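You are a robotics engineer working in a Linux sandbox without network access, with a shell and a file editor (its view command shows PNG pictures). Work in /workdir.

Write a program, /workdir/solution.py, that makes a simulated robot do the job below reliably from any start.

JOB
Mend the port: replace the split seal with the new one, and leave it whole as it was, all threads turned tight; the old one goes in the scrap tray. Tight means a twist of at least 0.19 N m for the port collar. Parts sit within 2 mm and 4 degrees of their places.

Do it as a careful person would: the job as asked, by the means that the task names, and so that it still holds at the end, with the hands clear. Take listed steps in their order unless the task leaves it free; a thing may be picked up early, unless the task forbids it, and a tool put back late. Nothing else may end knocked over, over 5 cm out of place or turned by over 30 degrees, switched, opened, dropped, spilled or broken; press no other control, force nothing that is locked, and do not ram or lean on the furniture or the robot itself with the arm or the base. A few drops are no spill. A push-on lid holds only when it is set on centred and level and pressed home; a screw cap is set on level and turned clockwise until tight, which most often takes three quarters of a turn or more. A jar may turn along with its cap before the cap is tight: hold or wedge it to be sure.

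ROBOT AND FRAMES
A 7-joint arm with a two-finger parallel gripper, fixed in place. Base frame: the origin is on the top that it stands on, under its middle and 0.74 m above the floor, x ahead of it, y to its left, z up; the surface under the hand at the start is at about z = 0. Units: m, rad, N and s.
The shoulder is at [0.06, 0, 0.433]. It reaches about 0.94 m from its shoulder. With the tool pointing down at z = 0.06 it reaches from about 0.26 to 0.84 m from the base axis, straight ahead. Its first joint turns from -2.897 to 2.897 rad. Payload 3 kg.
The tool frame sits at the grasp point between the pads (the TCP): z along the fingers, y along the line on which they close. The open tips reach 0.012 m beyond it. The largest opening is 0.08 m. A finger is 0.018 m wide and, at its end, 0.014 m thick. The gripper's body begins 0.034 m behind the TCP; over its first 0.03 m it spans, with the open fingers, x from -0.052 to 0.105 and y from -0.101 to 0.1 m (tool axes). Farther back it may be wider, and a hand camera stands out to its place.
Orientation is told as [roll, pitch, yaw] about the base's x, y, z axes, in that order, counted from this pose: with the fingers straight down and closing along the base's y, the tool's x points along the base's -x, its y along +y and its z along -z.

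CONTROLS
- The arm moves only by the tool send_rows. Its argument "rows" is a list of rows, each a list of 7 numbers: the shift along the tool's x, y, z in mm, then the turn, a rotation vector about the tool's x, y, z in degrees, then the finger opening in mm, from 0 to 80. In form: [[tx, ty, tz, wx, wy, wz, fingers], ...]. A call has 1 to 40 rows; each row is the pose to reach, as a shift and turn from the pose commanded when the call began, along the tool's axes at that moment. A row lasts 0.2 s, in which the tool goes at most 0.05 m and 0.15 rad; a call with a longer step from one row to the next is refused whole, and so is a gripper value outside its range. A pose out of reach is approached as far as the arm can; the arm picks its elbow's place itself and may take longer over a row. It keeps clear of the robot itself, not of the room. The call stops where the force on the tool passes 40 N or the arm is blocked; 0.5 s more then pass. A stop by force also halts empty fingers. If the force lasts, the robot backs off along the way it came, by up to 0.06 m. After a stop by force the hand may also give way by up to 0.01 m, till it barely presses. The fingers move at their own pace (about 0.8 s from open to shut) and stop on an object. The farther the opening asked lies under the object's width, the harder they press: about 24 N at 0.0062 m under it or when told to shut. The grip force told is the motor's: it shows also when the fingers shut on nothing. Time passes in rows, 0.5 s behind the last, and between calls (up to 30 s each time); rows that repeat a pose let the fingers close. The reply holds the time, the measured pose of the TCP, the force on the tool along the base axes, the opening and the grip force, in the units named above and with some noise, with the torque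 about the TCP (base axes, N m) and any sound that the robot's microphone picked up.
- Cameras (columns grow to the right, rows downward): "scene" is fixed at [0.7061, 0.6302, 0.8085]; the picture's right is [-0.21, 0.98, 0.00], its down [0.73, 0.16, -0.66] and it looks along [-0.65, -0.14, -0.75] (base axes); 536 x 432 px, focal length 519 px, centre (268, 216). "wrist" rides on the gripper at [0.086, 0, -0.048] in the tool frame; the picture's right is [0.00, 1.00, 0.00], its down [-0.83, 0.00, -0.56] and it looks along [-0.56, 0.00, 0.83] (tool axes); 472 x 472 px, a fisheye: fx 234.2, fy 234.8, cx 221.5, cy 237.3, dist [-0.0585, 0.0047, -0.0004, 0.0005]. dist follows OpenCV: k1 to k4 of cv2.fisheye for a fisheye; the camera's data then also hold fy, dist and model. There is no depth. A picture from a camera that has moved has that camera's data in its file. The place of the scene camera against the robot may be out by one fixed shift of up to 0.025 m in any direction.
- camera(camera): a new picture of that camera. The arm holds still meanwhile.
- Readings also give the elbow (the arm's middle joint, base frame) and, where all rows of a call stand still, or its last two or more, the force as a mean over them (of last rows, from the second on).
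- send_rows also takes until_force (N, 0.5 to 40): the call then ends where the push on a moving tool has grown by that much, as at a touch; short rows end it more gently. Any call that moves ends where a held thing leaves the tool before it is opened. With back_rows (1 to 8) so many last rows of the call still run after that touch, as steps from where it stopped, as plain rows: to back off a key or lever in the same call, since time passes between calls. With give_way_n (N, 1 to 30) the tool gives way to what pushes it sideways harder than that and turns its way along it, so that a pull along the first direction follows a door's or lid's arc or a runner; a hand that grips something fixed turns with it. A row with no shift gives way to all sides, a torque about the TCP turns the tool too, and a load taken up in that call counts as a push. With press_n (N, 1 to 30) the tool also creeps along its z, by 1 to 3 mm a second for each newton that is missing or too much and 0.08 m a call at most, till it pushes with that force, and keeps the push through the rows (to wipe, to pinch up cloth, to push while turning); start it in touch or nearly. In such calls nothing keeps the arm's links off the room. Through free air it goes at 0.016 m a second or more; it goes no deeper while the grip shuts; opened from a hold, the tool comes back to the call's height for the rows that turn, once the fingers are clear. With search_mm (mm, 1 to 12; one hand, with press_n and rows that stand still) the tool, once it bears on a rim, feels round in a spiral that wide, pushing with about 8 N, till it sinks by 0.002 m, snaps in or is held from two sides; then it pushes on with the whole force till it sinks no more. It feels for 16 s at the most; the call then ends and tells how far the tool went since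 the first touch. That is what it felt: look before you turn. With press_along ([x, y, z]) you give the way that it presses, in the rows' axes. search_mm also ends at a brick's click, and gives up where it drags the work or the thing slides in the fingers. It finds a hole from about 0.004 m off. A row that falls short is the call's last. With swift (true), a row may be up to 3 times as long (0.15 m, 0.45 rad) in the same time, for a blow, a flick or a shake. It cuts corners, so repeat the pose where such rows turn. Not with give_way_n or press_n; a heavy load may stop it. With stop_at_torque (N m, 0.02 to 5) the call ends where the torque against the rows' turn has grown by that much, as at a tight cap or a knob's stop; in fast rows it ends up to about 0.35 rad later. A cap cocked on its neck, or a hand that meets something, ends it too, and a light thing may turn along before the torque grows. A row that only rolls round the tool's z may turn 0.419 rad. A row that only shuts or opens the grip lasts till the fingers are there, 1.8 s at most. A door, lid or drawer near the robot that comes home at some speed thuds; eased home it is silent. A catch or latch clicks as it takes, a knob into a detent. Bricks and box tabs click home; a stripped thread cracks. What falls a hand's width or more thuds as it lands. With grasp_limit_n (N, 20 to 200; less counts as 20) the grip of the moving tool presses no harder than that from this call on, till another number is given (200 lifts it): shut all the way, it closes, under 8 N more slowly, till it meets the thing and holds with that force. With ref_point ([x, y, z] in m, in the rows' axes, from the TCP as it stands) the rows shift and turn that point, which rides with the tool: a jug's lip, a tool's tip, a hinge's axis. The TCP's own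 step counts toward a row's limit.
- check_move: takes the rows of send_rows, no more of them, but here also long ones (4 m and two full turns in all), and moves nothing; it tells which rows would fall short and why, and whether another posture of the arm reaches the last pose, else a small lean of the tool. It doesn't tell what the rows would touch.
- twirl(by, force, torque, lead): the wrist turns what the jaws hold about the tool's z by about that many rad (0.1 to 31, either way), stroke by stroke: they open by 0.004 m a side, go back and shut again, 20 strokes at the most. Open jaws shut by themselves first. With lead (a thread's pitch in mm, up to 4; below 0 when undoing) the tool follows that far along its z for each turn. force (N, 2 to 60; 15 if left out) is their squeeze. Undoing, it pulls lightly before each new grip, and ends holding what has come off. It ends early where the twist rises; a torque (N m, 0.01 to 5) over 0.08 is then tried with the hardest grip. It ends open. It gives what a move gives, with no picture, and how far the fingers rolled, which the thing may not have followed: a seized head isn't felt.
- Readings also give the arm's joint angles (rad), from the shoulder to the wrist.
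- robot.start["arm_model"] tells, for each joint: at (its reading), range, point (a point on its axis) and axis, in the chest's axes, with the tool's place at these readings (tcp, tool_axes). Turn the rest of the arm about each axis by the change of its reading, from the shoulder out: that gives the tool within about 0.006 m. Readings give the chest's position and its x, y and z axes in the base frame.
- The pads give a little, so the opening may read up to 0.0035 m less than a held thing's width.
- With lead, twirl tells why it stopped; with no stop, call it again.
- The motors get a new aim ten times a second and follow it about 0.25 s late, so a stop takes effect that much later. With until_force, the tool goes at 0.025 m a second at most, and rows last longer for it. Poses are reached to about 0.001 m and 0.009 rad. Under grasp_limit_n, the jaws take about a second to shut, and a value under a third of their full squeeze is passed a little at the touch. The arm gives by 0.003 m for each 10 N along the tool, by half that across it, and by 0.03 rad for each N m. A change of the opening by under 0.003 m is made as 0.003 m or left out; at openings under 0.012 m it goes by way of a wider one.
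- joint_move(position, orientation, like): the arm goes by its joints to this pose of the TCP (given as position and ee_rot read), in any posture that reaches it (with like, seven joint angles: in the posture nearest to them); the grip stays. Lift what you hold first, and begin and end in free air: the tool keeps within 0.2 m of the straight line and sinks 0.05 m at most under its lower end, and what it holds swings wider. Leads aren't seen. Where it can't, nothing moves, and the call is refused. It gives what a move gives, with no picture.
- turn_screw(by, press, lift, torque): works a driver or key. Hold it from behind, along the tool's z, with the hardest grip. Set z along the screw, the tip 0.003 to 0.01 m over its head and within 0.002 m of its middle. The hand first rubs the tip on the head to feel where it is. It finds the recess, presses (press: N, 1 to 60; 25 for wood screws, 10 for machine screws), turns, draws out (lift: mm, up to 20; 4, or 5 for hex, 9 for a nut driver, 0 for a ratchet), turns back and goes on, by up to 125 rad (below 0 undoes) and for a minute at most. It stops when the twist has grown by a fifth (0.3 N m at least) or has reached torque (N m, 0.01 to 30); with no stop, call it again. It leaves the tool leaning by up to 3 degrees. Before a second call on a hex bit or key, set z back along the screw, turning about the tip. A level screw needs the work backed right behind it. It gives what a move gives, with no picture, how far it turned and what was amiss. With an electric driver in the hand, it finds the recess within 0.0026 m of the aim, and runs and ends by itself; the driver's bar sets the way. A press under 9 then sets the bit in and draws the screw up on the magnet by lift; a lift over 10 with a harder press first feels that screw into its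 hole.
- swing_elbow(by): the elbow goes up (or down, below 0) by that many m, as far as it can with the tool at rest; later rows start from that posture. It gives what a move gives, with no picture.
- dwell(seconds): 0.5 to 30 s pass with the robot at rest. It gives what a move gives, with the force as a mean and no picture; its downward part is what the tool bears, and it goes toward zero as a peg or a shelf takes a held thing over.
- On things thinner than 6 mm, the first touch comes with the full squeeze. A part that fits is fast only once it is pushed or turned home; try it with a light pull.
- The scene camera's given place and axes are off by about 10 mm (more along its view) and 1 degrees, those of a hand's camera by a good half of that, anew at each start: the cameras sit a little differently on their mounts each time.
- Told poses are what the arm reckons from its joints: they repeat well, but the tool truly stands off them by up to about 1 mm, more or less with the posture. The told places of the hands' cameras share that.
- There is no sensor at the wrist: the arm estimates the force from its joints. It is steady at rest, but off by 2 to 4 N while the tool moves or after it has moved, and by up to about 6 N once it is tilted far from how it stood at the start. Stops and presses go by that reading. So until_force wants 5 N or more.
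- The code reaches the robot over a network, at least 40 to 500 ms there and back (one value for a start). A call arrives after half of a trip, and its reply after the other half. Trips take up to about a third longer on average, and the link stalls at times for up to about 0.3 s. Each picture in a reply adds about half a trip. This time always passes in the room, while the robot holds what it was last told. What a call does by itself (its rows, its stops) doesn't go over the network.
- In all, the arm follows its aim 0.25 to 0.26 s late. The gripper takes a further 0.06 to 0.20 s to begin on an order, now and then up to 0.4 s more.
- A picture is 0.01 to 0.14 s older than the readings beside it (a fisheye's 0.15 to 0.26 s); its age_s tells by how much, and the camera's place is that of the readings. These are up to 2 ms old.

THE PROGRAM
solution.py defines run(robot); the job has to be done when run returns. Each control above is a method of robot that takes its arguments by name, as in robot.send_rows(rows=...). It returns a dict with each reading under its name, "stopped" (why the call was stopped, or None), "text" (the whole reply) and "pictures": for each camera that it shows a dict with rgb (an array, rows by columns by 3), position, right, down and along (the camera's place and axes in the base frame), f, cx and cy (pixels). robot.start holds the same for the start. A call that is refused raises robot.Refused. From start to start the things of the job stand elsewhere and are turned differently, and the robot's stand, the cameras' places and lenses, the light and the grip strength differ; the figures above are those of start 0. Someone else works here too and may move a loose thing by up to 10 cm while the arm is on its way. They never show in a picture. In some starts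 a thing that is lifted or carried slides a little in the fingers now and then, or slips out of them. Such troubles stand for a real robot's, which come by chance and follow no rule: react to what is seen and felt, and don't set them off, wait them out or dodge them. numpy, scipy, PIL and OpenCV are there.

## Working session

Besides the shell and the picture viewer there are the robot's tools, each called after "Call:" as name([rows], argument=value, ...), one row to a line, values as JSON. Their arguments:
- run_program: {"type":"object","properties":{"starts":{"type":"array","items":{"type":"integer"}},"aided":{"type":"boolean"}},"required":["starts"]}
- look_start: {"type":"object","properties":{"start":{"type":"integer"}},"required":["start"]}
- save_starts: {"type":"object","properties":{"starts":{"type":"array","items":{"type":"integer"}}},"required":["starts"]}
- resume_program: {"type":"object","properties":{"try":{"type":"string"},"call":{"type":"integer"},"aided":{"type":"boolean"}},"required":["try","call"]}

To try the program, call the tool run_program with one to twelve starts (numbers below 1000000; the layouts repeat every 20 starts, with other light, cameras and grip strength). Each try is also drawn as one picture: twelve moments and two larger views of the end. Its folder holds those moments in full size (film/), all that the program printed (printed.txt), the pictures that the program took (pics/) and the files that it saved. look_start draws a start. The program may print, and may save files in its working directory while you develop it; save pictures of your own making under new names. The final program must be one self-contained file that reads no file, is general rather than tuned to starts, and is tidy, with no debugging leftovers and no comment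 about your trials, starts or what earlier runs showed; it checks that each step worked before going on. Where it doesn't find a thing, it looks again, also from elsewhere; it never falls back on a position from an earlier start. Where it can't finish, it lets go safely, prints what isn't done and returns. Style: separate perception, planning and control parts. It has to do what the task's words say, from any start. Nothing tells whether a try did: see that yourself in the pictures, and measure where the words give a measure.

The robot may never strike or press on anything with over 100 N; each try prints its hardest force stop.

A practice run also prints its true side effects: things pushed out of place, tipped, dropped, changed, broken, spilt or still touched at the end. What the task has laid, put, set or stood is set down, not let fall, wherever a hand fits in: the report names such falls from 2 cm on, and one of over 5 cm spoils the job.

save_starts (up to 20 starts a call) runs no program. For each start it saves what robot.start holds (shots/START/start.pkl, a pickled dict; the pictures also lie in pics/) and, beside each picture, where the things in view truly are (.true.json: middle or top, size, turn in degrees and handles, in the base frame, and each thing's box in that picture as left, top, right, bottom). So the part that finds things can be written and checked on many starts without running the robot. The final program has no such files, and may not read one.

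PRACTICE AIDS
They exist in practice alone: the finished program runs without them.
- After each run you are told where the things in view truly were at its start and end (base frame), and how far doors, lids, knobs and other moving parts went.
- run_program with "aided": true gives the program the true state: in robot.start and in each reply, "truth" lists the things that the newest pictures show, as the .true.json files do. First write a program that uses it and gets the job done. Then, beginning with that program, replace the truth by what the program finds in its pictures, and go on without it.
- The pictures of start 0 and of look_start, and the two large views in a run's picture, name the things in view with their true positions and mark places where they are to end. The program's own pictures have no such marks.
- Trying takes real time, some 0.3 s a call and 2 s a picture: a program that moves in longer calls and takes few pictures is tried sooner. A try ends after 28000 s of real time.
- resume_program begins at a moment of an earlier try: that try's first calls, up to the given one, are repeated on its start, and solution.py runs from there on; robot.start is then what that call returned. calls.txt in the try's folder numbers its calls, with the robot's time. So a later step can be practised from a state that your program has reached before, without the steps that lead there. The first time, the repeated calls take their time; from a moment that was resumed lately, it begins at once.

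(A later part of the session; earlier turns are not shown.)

```bash
cd /workdir && wc -l src/*.py && cat dev/mk.sh && cat dev/res_h.py
```

```text
  167 src/a_head.py
  356 src/b_perception.py
  468 src/c_planning.py
  149 src/d_control.py
  525 src/e_job.py
 1665 total
#!/bin/bash
# mk.sh [extra dev files...] : no arguments = the clean program
cd /workdir; cat src/a_head.py src/b_perception.py src/c_planning.py src/d_control.py src/e_job.py > dev/per.py
cat dev/per.py "$@" > solution.py; python3 -m pyflakes dev/per.py 2>/dev/null; python3 -c "import ast;ast.parse(open('solution.py').read())"
_ST= [{'pos': [0.2772, -0.3296, 0.0988], 'mount': [0.0047, -0.0025, -0.0027, -0.0086, -0.001, -0.006], 'grey': [5.078783988952637, -0.029011011123657227, -0.028014183044433594], 'port': [0.1403, -0.4205, 0.0], 'yaw': -1.5707963267948966, 'leaf': [0.153, 0.0, 0.0], 'tray': ([0.115, -0.62, 0.03], -1.5707963267948966), 'spots': {'new seal': [0.14, -0.421, 0.068], 'port window': [0.14, -0.421, 0.076], 'pressure ring': [0.14, -0.421, 0.085], 'port collar': [0.278, -0.329, 0.032], 'split seal': [0.116, -0.621, 0.016]}, 'step': 'lay_aside', 'part': ['COLLAR']}, {'pos': [0.3259, -0.4733, 0.0967], 'mount': [0.0045, 0.0067, 0.0053, -0.0189, 0.0064, 0.0019], 'grey': [5.180984973907471, -0.02409052848815918, -0.011481285095214844], 'port': [0.2899, -0.5203, 0.0], 'yaw': -1.5707963267948966, 'leaf': [0.186, 0.0, 0.0], 'tray': ([0.265, -0.72, 0.03], -1.5707963267948966), 'spots': {'new seal': [0.326, -0.473, 0.037], 'port window': [0.214, -0.621, 0.015], 'pressure ring': [0.352, -0.633, 0.012], 'port collar': [0.215, -0.408, 0.026], 'split seal': [0.265, -0.72, 0.016]}, 'step': 'lay_aside', 'part': ['NEW_SEAL']}, {'pos': [0.4123, 0.2305, 0.119], 'mount': [0.0004, -0.0037, -0.0038, -0.0089, 0.0045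, -0.0046], 'grey': [5.096068382263184, -0.011902809143066406, -0.0009617805480957031], 'port': [0.41910000000000003, 0.2405, 0.0], 'yaw': 0.0, 'leaf': [1.0470730132709871e-17, 0.171, 0.0], 'tray': ([0.375, 0.132, 0.03], -3.1066860685499065), 'spots': {'new seal': [0.28, 0.229, 0.012], 'port window': [0.321, 0.277, 0.015], 'pressure ring': [0.524, 0.174, 0.012], 'port collar': [0.546, 0.24, 0.026], 'split seal': [0.41, 0.229, 0.067]}, 'step': 'scrap', 'part': []}, {'pos': [0.0746, 0.4838, 0.0955], 'mount': [-0.0022, 0.0015, 0.0055, 0.0031, 0.0111, 0.0038], 'grey': [5.184022903442383, -0.03477787971496582, -0.0038614273071289062], 'port': [0.1636, 0.5729, 0.0], 'yaw': 0.7853981633974483, 'leaf': [-0.13152186130069782, 0.13152186130069785, 0.0], 'tray': ([0.214, 0.469, 0.03], 2.7401669256310974), 'spots': {'new seal': [0.069, 0.367, 0.012], 'port window': [0.163, 0.573, 0.076], 'pressure ring': [0.163, 0.573, 0.085], 'port collar': [0.063, 0.473, 0.026], 'split seal': [0.163, 0.573, 0.068]}, 'step': 'lay_aside', 'part': ['COLLAR']}]

bare_board=lambda v,pl,r: np.ones(len(pl),bool)
def _resumed(self):
    s=min(_ST,key=lambda s:norm(np.array(s['pos'])-self.arm.pose.position)); b=self.bench; A=np.array
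    self.mount,self.grey,b.port,b.yaw,b.leaflet=A(s['mount']),A(s['grey']),A(s['port']),s['yaw'],A(s['leaf'])
    b.tray=Patch(A(s['tray'][0]),s['tray'][1],.09,.09)
    b.spots={p:Spot(A(s['spots'][p.name]),UP) for p in (COLLAR,RING,WINDOW,SPLIT_SEAL,NEW_SEAL) if p.name in s['spots']}
    if s['step']=='build': self.build()
    else: self.persist(getattr(self,s['step']),*[globals()[p] for p in s['part']])
    self.to_do=[]
Job.run=_resumed
```

```bash
cd /workdir && cat src/a_head.py src/b_perception.py
```

```text
"""Replace the split seal in the port of a dive housing.

The port is a stack of round parts on the housing's neck: seal, window,
pressure ring and the collar that is screwed over them.  The program takes the
stack apart, lays the split seal in the scrap tray, builds the stack up again
on the new seal and turns the collar tight.

Perception fits the outlines of the parts to pictures of the wrist camera,
planning picks grasps, set-down places and ways that keep the hand clear,
control drives the arm, and the job ties them together and checks each step.
Lengths are in metres and in the base frame, angles in radians.
"""
from collections import namedtuple
from contextlib import contextmanager
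from copy import copy
from functools import cached_property

import cv2
import numpy as np
from scipy.optimize import least_squares
from scipy.spatial.transform import Rotation

# =============================================================================
# The things of the job
# =============================================================================

# A part is a short tube with a hole of radius `bore` and edges rounded by `fillet`.
# `foot` is a boss under the tube, `seat` the height of its middle in the finished
# port, and `depth` how far the tips reach down its side.  Soft parts are taken by
# their wall.
Part = namedtuple("Part", "name colour radius bore height fillet foot seat depth soft")
COLLAR = Part("port collar", "dark", 0.0253, 0.0165, 0.035, 0.0, 0.0, 0.0755, 0.020, False)
RING = Part("pressure ring", "pale", 0.020, 0.016, 0.008, 0.0008, 0.0, 0.085, 0.0067, False)
WINDOW = Part("port window", "dark", 0.020, 0.0155, 0.009, 0.001, 0.003, 0.0765, 0.0075, False)
SPLIT_SEAL = Part("split seal", "brown", 0.020, 0.016, 0.008, 0.0005, 0.0, 0.068, 0.005, True)
NEW_SEAL = SPLIT_SEAL._replace(name="new seal", colour="orange", fillet=0.0013)
NECK = Part("bare neck", "pale", 0.0207, 0.0158, 0.012, 0.0, 0.0, 0.058, 0.0, False)

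BOARD_HALF, BOARD_TOP = (0.285, 0.125), 0.008
HOUSING_HALF, HOUSING_TOP = (0.048, 0.035), 0.052
NEST_HALF, NEST_TOP = (0.056, 0.043), 0.015
TRAY_HALF, TRAY_FLOOR, TRAY_RIM = 0.045, 0.012, 0.030
LEAFLET_LEAN = 0.34
THREAD_PITCH = 0.0015

SHOULDER = np.array([0.06, 0.0, 0.433])
WIDEST = 0.08                               # opening of the fingers
TIP = 0.0123                                # the tips reach this far beyond the TCP
CAMERA = np.array([0.086, 0.0, -0.048])     # the wrist camera in the tool frame

# =============================================================================
# Geometry
# =============================================================================

UP = np.array([0.0, 0.0, 1.0])
HAND_DOWN = np.diag([-1.0, 1.0, -1.0])

Pose = namedtuple("Pose", "position axes")      # of the tool; the axes are columns
Spot = namedtuple("Spot", "centre axis")        # of a part


def norm(vectors):
    return np.linalg.norm(vectors, axis=-1)


def dot(a, b):
    return (a * b).sum(-1)


def unit(vectors):
    return vectors / (norm(vectors)[..., None] + 1e-12)


def wrap(angle):
    return (angle + np.pi) % (2 * np.pi) - np.pi


def heading(yaw):
    return np.stack([np.cos(yaw), np.sin(yaw), np.zeros_like(yaw)], -1)


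def at_height(point, z):
    return np.array([point[0], point[1], z])


def apart(a, b):
    """Level distance between points."""
    return norm((a - b)[..., :2])


def turn(vector):
    return Rotation.from_rotvec(vector).as_matrix()


def swing(a, b):
    """The shortest rotation vector that takes direction a to direction b."""
    normal = np.cross(a, b)
    return unit(normal) * np.arctan2(norm(normal), a @ b)


def tilt(axis):
    return np.arccos(np.clip(axis[2], -1.0, 1.0))


def upright(position, yaw):
    """The tool pose with the fingers straight down."""
    return Pose(np.asarray(position, float), turn(yaw * UP) @ HAND_DOWN)


def yaw_and_lean(pose):
    """Split an orientation into a turn about the vertical and a lean after it."""
    lean = swing(-UP, pose.axes[:, 2])
    level = turn(-lean) @ pose.axes @ HAND_DOWN
    return np.arctan2(level[1, 0], level[0, 0]), lean


def leans(pose):
    return bool(tilt(-pose.axes[:, 2]) > 0.05)


def righted(pose):
    return upright(pose.position, yaw_and_lean(pose)[0]) if leans(pose) else pose


def shifted(pose, shift):
    return Pose(pose.position + shift, pose.axes)


def at_level(pose, z):
    return Pose(at_height(pose.position, z), pose.axes)


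def backed(pose, distance):
    return shifted(pose, -distance * pose.axes[:, 2])


def grid(middle, reach, step):
    """A level square of points round `middle`, rows along y and columns along x."""
    ticks = np.arange(-reach, reach + step / 2, step)
    x, y = np.meshgrid(ticks, ticks)
    return middle + np.stack([x, y, np.zeros_like(x)], -1)


def box_points(low, high, step):
    """Points over the faces of a box."""
    ticks = [np.linspace(a, b, int(np.ceil((b - a) / step)) + 1) for a, b in zip(low, high)]
    points = np.stack(np.meshgrid(*ticks), -1).reshape(-1, 3)
    return points[((points == low) | (points == high)).any(1)]


def hand_pieces(opening):
    """The fingers and the palm, piece by piece, as points in the tool frame."""
    side = opening / 2
    finger = [box_points((-0.009, side, -0.008), (0.009, side + 0.014, TIP), 0.005),
              box_points((-0.010, side + 0.003, -0.034), (0.010, side + 0.026, -0.010), 0.008)]
    palm = [box_points((-0.019, y, -0.065), (0.019, y + 0.034, -0.034), 0.012)
            for y in np.linspace(-0.102, 0.068, 6)]
    return finger + [piece * (1, -1, 1) for piece in finger] + palm


# The rest of the hand: the palm's back, the boxes on either side of it and the wrist.
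HAND_BACK = np.vstack([box_points((-0.034, -0.102, -0.105), (0.034, 0.102, -0.065), 0.017),
                       box_points((-0.053, -0.021, -0.100), (-0.020, 0.021, -0.044), 0.011),
                       box_points((0.020, -0.021, -0.100), (0.106, 0.021, -0.047), 0.011),
                       box_points((-0.060, -0.060, -0.260), (0.060, 0.060, -0.105), 0.030)])


# =============================================================================
# Perception
# =============================================================================

# Colour classes by log brightness, log red/green and log blue/green, each
# counted from the grey of the board.
COLOURS = {
    "teal": lambda light, red, blue: red < -0.75,
    "greenish": lambda light, red, blue: (red < -0.45) & (blue < 0.15),
    "red": lambda light, red, blue: (red > 0.5) & (blue > -0.3 * red),
    "orange": lambda light, red, blue: (red > 0.33) & (blue < -0.4 * red),
    "brown": lambda light, red, blue: (abs(red - 0.22) < 0.15) & (blue < -0.04) & (light < 0.0),
    "dark": lambda light, red, blue: (light < -0.55) & (abs(red + 0.06) < 0.15) & (blue > -0.06),
    "pale": lambda light, red, blue: (light > -0.55) & (abs(red + 0.03) < 0.1) & (abs(blue) < 0.07),
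}
NEUTRAL = np.array([4.9, -0.03, 0.0])

Fit = namedtuple("Fit", "spot edge colour")     # with the shares of outline and colour that match
Marks = namedtuple("Marks", "points pixels normals")   # the normals' lengths are weights


class View:
    """A picture and the means to look up points of the room in it.

    Pixels are complex numbers, column + 1j * row.  `mount` is the shift and
    the turn, in camera axes, from the camera's told place to its true one.
    """

    def __init__(self, picture, mount=np.zeros(6), grey=NEUTRAL, tool=None, opening=0.0):
        self.picture, self.mount, self.grey = picture, mount, grey
        self.tool, self.opening = tool, opening
        self.told_axes = np.array([picture["right"], picture["down"], picture["along"]]).T
        self.rgb = cv2.GaussianBlur(picture["rgb"].astype(np.float32), (0, 0), 0.7)

    @property
    def eye(self):
        return self.picture["position"] + self.told_axes @ self.mount[:3]

    def project(self, points):
        lens = self.picture
        seen = (points - self.eye) @ (self.told_axes @ turn(self.mount[3:]))
        side = np.hypot(seen[..., 0], seen[..., 1]) + 1e-12
        if "dist" in lens:
            angle = np.minimum(np.arctan2(side, seen[..., 2]), 1.8)
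            scale = angle * np.polyval([*lens["dist"][::-1], 1.0], angle ** 2) / side
        else:
            scale = 1.0 / np.maximum(seen[..., 2], 1e-3)
        return (lens["cx"] + lens["f"] * scale * seen[..., 0]
                + 1j * (lens["cy"] + lens.get("fy", lens["f"]) * scale * seen[..., 1]))

    @staticmethod
    def lookup(image, pixels):
        rows = np.clip(np.rint(pixels.imag), 0, image.shape[0] - 1).astype(int)
        columns = np.clip(np.rint(pixels.real), 0, image.shape[1] - 1).astype(int)
        return image[rows, columns]

    @cached_property
    def clear(self):
        """Where the picture shows the room, rather than its border or the hand."""
        mask = np.zeros(self.rgb.shape[:2], np.uint8)
        mask[2:-2, 2:-2] = 1
        if self.tool is not None:
            rows, columns = np.indices(mask.shape)
            mask[np.hypot(columns - self.picture["cx"], rows - self.picture["cy"]) > self.picture["f"]] = 0
            for points in hand_pieces(self.opening):
                pixels = self.project(self.tool.position + points @ self.tool.axes.T)
                corners = np.stack([pixels.real, pixels.imag], -1).astype(np.int32)
                cv2.fillConvexPoly(mask, cv2.convexHull(corners), 0)
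        return mask > 0

    @cached_property
    def tones(self):
        red, green, blue = np.moveaxis(np.log(self.rgb + 8.0), -1, 0)
        return np.stack([(red + green + blue) / 3, red - green, blue - green], -1)

    def shows(self, colour, points):
        """Whether the picture has this colour at each point."""
        pixels = self.project(points)
        tones = self.lookup(self.tones, pixels) - self.grey
        return COLOURS[colour](*np.moveaxis(tones, -1, 0)) & self.lookup(self.clear, pixels)

    @cached_property
    def edges(self):
        """Edge maps from blurred to sharp: up to 1 long, at twice the gradient's angle."""
        level = np.sqrt(self.rgb + 8.0)
        gradient = cv2.Sobel(level, -1, 1, 0) + 1j * cv2.Sobel(level, -1, 0, 1)
        power = (abs(gradient) ** 2).sum(-1)
        floor = 5.0 * np.median(power[self.clear])
        field = (gradient ** 2).sum(-1) / (cv2.dilate(power, np.ones((3, 3))) + floor) * self.clear

        def blurred(sigma):
            return (cv2.GaussianBlur(field.real, (0, 0), sigma)
                    + 1j * cv2.GaussianBlur(field.imag, (0, 0), sigma)) * max(sigma, 1.0)
        return {"coarse": blurred(2.4), "medium": blurred(1.2), "fine": field}


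def rim(part, centres, axes, eye, count):
    """Axes turned toward the eye, directions round the rim, and the eye's distance from the axis."""
    sight = eye - centres
    axes = axes * np.where(dot(sight, axes) < 0, -1.0, 1.0)[:, None]
    across = unit(np.cross(axes, sight + 1e-7))
    toward = np.cross(across, axes)
    offset = dot(sight, toward)
    graze = np.arccos(part.radius / np.maximum(offset, part.radius))
    angles = np.tile((np.arange(count) + 0.5) * 2 * np.pi / count, (len(centres), 1))
    angles = np.column_stack([angles, graze, -graze])[..., None]
    return axes[:, None], np.cos(angles) * toward[:, None] + np.sin(angles) * across[:, None], offset


def outline(part, centres, axes, eye, count):
    """Points on the outline of a part in many spots, and the short step along it at each.

    The outline is the silhouette and, if an end is seen, the rim of the hole.
    """
    axes, radial, offset = rim(part, centres, axes, eye, count)
    radial, grazing = radial[:, :count], radial[:, count:]
    centres = centres[:, None]
    face = centres + axes * part.height / 2
    around = np.cross(axes, radial) * 2 * np.pi / count

    sight = eye - face - part.radius * radial
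    over_face, over_wall = dot(sight, axes)[..., None], dot(sight, radial)[..., None]
    outward = unit(over_face * radial - over_wall * axes)
    end = np.sign(dot(outward, axes))[..., None] * axes
    outer = centres + end * part.height / 2 + part.radius * radial + part.fillet * (outward - radial - end)
    outer_step = around * part.radius * ((over_face > 0) | (over_wall > 0))
    inner = face + np.where(over_face > 0, part.bore, part.radius) * radial
    inner_step = around * np.where(over_face > 0, 0.6 * part.bore, part.radius * (over_wall > 0))
    sides = [centres + part.radius * grazing + axes * part.height * share for share in (-0.33, 0.0, 0.33)]
    side_step = np.repeat(axes * part.height / 3 * (offset > 1.5 * part.radius)[:, None, None], 6, 1)
    return np.concatenate([outer, inner, *sides], 1), np.concatenate([outer_step, inner_step, side_step], 1)


def edge_match(view, part, centres, axes, sharpness, count=24):
    """For each spot, the share of the outline that lies on edges of the picture."""
    points, steps = outline(part, centres, axes, view.eye, count)
    pixels = view.project(points)
    along = view.project(points + 0.01 * steps) - pixels
    length = abs(along) + 1e-12
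    agreement = -(view.lookup(view.edges[sharpness], pixels) * (along / length).conj() ** 2).real
    seen = (length * view.lookup(view.clear, pixels)).sum(1)
    return (length * agreement).sum(1) / np.maximum(seen, 0.6 * length.sum(1))


def colour_match(view, part, centres, axes, count=16):
    """For each spot, the share of the part's near face that has its colour."""
    axes, radial, _ = rim(part, centres, axes, view.eye, count)
    points = centres[:, None] + axes * (part.height / 2 - 0.001) + radial[:, :count] * (part.radius - 0.002)
    seen = view.lookup(view.clear, view.project(points)).sum(1)
    return view.shows(part.colour, points).sum(1) / np.maximum(seen, 0.6 * count)


def merit(views, part, centres, axes, sharpness, count=24):
    edge = np.mean([edge_match(view, part, centres, axes, sharpness, count) for view in views], 0)
    colour = np.mean([colour_match(view, part, centres, axes) for view in views], 0)
    return edge * (0.3 + 0.7 * colour) + (0.0 if part.colour == "pale" else 0.2) * colour


def mark_edges(view, part, spot, reach):
    """Pair points of the part's outline with the strongest edge within `reach` pixels of each."""
    points, steps = (array[0] for array in outline(part, spot.centre[None], spot.axis[None], view.eye, 72))
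    pixels = view.project(points)
    along = view.project(points + 0.01 * steps) - pixels
    normals = 1j * along / (abs(along) + 1e-12)
    offsets = np.arange(-reach - 0.75, reach + 0.8, 0.25)
    probes = pixels[:, None] + offsets * normals[:, None]
    profile = cv2.remap(view.rgb, probes.real.astype(np.float32), probes.imag.astype(np.float32), cv2.INTER_LINEAR)
    strength, offsets = norm(profile[:, 6:] - profile[:, :-6]), offsets[3:-3]
    best, peak = strength.argmax(1), strength.max(1)
    weight = np.maximum(strength - 0.8 * peak[:, None], 0) * (abs(offsets - offsets[best, None]) < 1.3) + 1e-9
    found = pixels + normals * dot(weight, offsets) / weight.sum(1)
    good = (peak > 4) & (best > 0) & (best < len(offsets) - 1) & (abs(along) > 0) & view.lookup(view.clear, found)
    trust = np.where(norm(np.cross(points - spot.centre, spot.axis)) > part.bore + 0.001, 1.0, 0.3)
    return Marks(points[good], found[good], (trust * normals)[good])


def misses(view, marks, points):
    return ((view.project(points) - marks.pixels) * marks.normals.conj()).real


def refine(views, part, spot, may_tilt=0.1):
    """Settle a part's spot on the edges that the views show."""
    for reach in (3.0, 2.0, 2.0):
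        marks = [mark_edges(view, part, spot, reach) for view in views]

        def residuals(change):
            rotation = turn(change[3:] * may_tilt)
            return np.concatenate([change] + [
                misses(view, mark, spot.centre + 0.003 * change[:3] + (mark.points - spot.centre) @ rotation.T)
                for view, mark in zip(views, marks)])
        change = least_squares(residuals, np.zeros(6), loss="cauchy", f_scale=0.6, max_nfev=25).x
        spot = Spot(spot.centre + 0.003 * change[:3], turn(change[3:] * may_tilt) @ spot.axis)
    return judge(views, part, spot)


def judge(views, part, spot):
    centres, axes = spot.centre[None], spot.axis[None]
    return Fit(spot, min(edge_match(view, part, centres, axes, "fine", 72)[0] for view in views),
               np.mean([colour_match(view, part, centres, axes, 48)[0] for view in views]))


def evolve(views, part, centres, axes, floor=None):
    """Breed the best of many trial spots to fit the views ever more finely.

    Given the `floor` as a function of place, the part may tilt as long as it does not sink in.
    """
    random = np.random.default_rng(0)
    for sharpness, keep, shift in (("coarse", 60, 0.002), ("coarse", 40, 0.0015), ("medium", 25, 0.001),
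                                   ("medium", 10, 0.0005), ("fine", 1, 0.0)):
        scores = merit(views, part, centres, axes, sharpness)
        if floor:
            scores -= centres[:, 2] < floor(centres) + part.height / 2 - 0.004
        parents = np.tile(np.argsort(-scores)[:keep], 900 // keep)
        noise = shift * random.normal(size=(2, len(parents), 3)) * (np.arange(len(parents)) >= keep)[:, None]
        centres = centres[parents] + noise[0]
        axes = unit(axes[parents] + (50.0 if floor else 0.0) * noise[1])
    return refine(views, part, Spot(centres[0], axes[0]), 0.1 if floor else 0.0)


def fit_level(view, part, guess, spread):
    """The best fit of a level part within `spread` (per base axis) of a guessed centre."""
    centres = guess + np.random.default_rng(0).uniform(-1, 1, (1500, 3)) * spread
    return evolve([view], part, centres, np.tile(UP, (len(centres), 1)))


def fit_loose(views, part, guess, floor, spread=0.012, depth=0.0):
    """The best fit of a part that may lie any way near a guessed spot, or `depth` off it along the first sight."""
    random = np.random.default_rng(0)
    count = 6000
    centres = (guess.centre + random.uniform(-spread, spread, (count, 3))
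               + random.uniform(-depth, depth, (count, 1)) * unit(guess.centre - views[0].eye))
    kinds = [UP, guess.axis, heading(random.uniform(0, np.pi, count)), unit(random.normal(size=(count, 3)))]
    axes = np.choose(random.integers(len(kinds), size=(count, 1)), kinds)
    return evolve(views, part, centres, unit(axes + 0.05 * random.normal(size=(count, 3))), floor)


def top_axis(view, part, spot):
    """The part's axis, pointing to its top.  Only the collar's ends differ: a flat lip and a wide mouth."""
    if part != COLLAR:
        return spot.axis if spot.axis[2] > 0 else -spot.axis
    axes, radial, _ = rim(part, spot.centre[None], spot.axis[None], view.eye, 24)
    face = spot.centre + axes[0] * part.height / 2
    inner, outer = (view.lookup(view.tones, view.project(face + radius * radial[0]))[:, 0]
                    for radius in (part.bore + 0.0025, part.radius - 0.0018))
    return axes[0, 0] if np.median(abs(inner - outer)) < 0.25 else -axes[0, 0]


def likely_places(view, part, centres, count):
    """The few of many trial places that look most like the part lying level, best first."""
    centres = centres[view.lookup(view.clear, view.project(centres))]
    scores = np.concatenate([np.zeros(0)] + [merit([view], part, chunk, np.tile(UP, (len(chunk), 1)), "coarse", 16)
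                             for chunk in np.array_split(centres, len(centres) // 4000 + 1) if len(chunk)])
    places = []
    while len(places) < count and scores.max(initial=0.0) > 0.12:
        places.append(centres[scores.argmax()])
        scores[apart(centres, places[-1]) < 0.02] = 0.0
    return places


def calibrate(views, guess):
    """Find the camera's true mount from views of the collar on the port.

    Returns the mount, the port's place and the median miss in pixels.
    """
    mount = np.zeros(6)
    spots = [fit_level(view, COLLAR, guess, 0.018).spot for view in views]
    for reach in (2.0, 3.0, 2.0, 2.0):
        marks = [mark_edges(view, COLLAR, spot, reach) for view, spot in zip(views, spots)]

        def residuals(unknown):
            centre = guess + 0.005 * at_height(unknown[6:], 0.0)
            for view in views:
                view.mount = unknown[:6] * np.repeat([0.005, 0.01], 3)
            return np.concatenate([0.5 * unknown[:6]] + [misses(view, mark, mark.points - spot.centre + centre)
                                                         for view, mark, spot in zip(views, marks, spots)])
        rough = least_squares(residuals, np.zeros(8), loss="soft_l1").x
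        unknown = least_squares(residuals, rough, loss="cauchy", f_scale=0.6).x
        miss = np.median(abs(residuals(unknown)))
        mount, guess = views[0].mount, guess + 0.005 * at_height(unknown[6:], 0.0)
        spots = [Spot(guess, UP)] * len(views)
    return mount, guess, miss


Patch = namedtuple("Patch", "centre yaw length width")


def colour_patches(view, colour, middle, reach, least_area):
    """Rectangles round the patches of a colour on the level plane through `middle`, with gaps bridged."""
    step = reach / 250
    points = grid(middle, reach, step)
    mask = cv2.medianBlur(view.shows(colour, points).astype(np.uint8), 3)
    mask = cv2.morphologyEx(mask, cv2.MORPH_CLOSE, np.ones((2 * int(0.018 / step) + 1,) * 2))
    patches = []
    for contour in cv2.findContours(mask, cv2.RETR_EXTERNAL, cv2.CHAIN_APPROX_SIMPLE)[0]:
        if cv2.contourArea(cv2.convexHull(contour)) * step ** 2 > least_area:
            centre, (a, b), angle = cv2.minAreaRect(contour)
            patches.append(Patch(points[0, 0] + step * at_height(centre, 0.0),
                                 np.radians(angle + 90 * (b > a)), step * max(a, b), step * min(a, b)))
    return patches


def housing_patches(view, middle, reach):
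    """Teal patches of about the housing's size, those with most bare board round them first."""
    def board_round(patch):
        ring = at_height(patch.centre, BOARD_TOP) + 0.1 * heading(np.linspace(0, 2 * np.pi, 60))
        return view.shows("pale", ring).mean() + view.shows("teal", grid(patch.centre, 0.04, 0.004)).mean()
    patches = colour_patches(view, "teal", at_height(middle, HOUSING_TOP), reach, 0.003)
    return sorted((patch for patch in patches if patch.length < 0.2), key=board_round, reverse=True)


def board_grey(view, port):
    ring = at_height(port, BOARD_TOP) + 0.1 * heading(np.linspace(0, 2 * np.pi, 200))
    return np.median(view.lookup(view.tones, view.project(ring)), 0)


def leaflet_prints(view, port, side):
    """How many points beyond the board on this side of the port show the leaflet's greenish prints."""
    points = grid(at_height(port, 0.06), 0.35, 0.005)
    return (view.shows("greenish", points) & ((points - port) @ side > 0.12)).sum()


def leaflet_foot(view, port, side):
    """The way from the port to the leaflet's lower edge, where the table's colour ends; None if it is not there."""
    if leaflet_prints(view, port, side) < 30:
        return None
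    distances = np.arange(0.143, 0.2, 0.001)
    strip = port + distances[:, None, None] * side + np.linspace(-0.1, 0.1, 40)[:, None] * np.cross(UP, side)
    profile = np.median(view.lookup(view.tones, view.project(strip)), 1)[:, 1:]
    return (distances[np.argmax(norm(profile - profile[0]) > 0.15)] - 0.004) * side


def tray_patches(view, middle, reach):
    """Red patches that may be the tray or a piece of it, the largest first."""
    patches = colour_patches(view, "red", at_height(middle, TRAY_RIM), reach, 0.001)
    return sorted((patch for patch in patches if patch.length < 0.15), key=lambda patch: -patch.width)


def bare_board(view, places, radius):
    """For each place, whether the view shows nothing but the board round it."""
    disc = grid(np.zeros(3), radius, 0.005).reshape(-1, 3)
    return view.shows("pale", places[:, None] + disc[norm(disc) <= radius]).mean(1) > 0.97


def came_along(before, after, colour, middle, reach):
    """Whether the coloured thing at `middle` moved with the hand between two views."""
    points = grid(middle, reach, reach / 60)
    was = before.shows(colour, points)
    moved = points + after.tool.position - before.tool.position
    both = before.lookup(before.clear, before.project(points)) & after.lookup(after.clear, after.project(points))
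    return ((was ^ after.shows(colour, moved)) & both).sum() < ((was ^ after.shows(colour, points)) & both).sum()


def matches(fit):
    return fit.edge > 0.33 and fit.colour > 0.45
```

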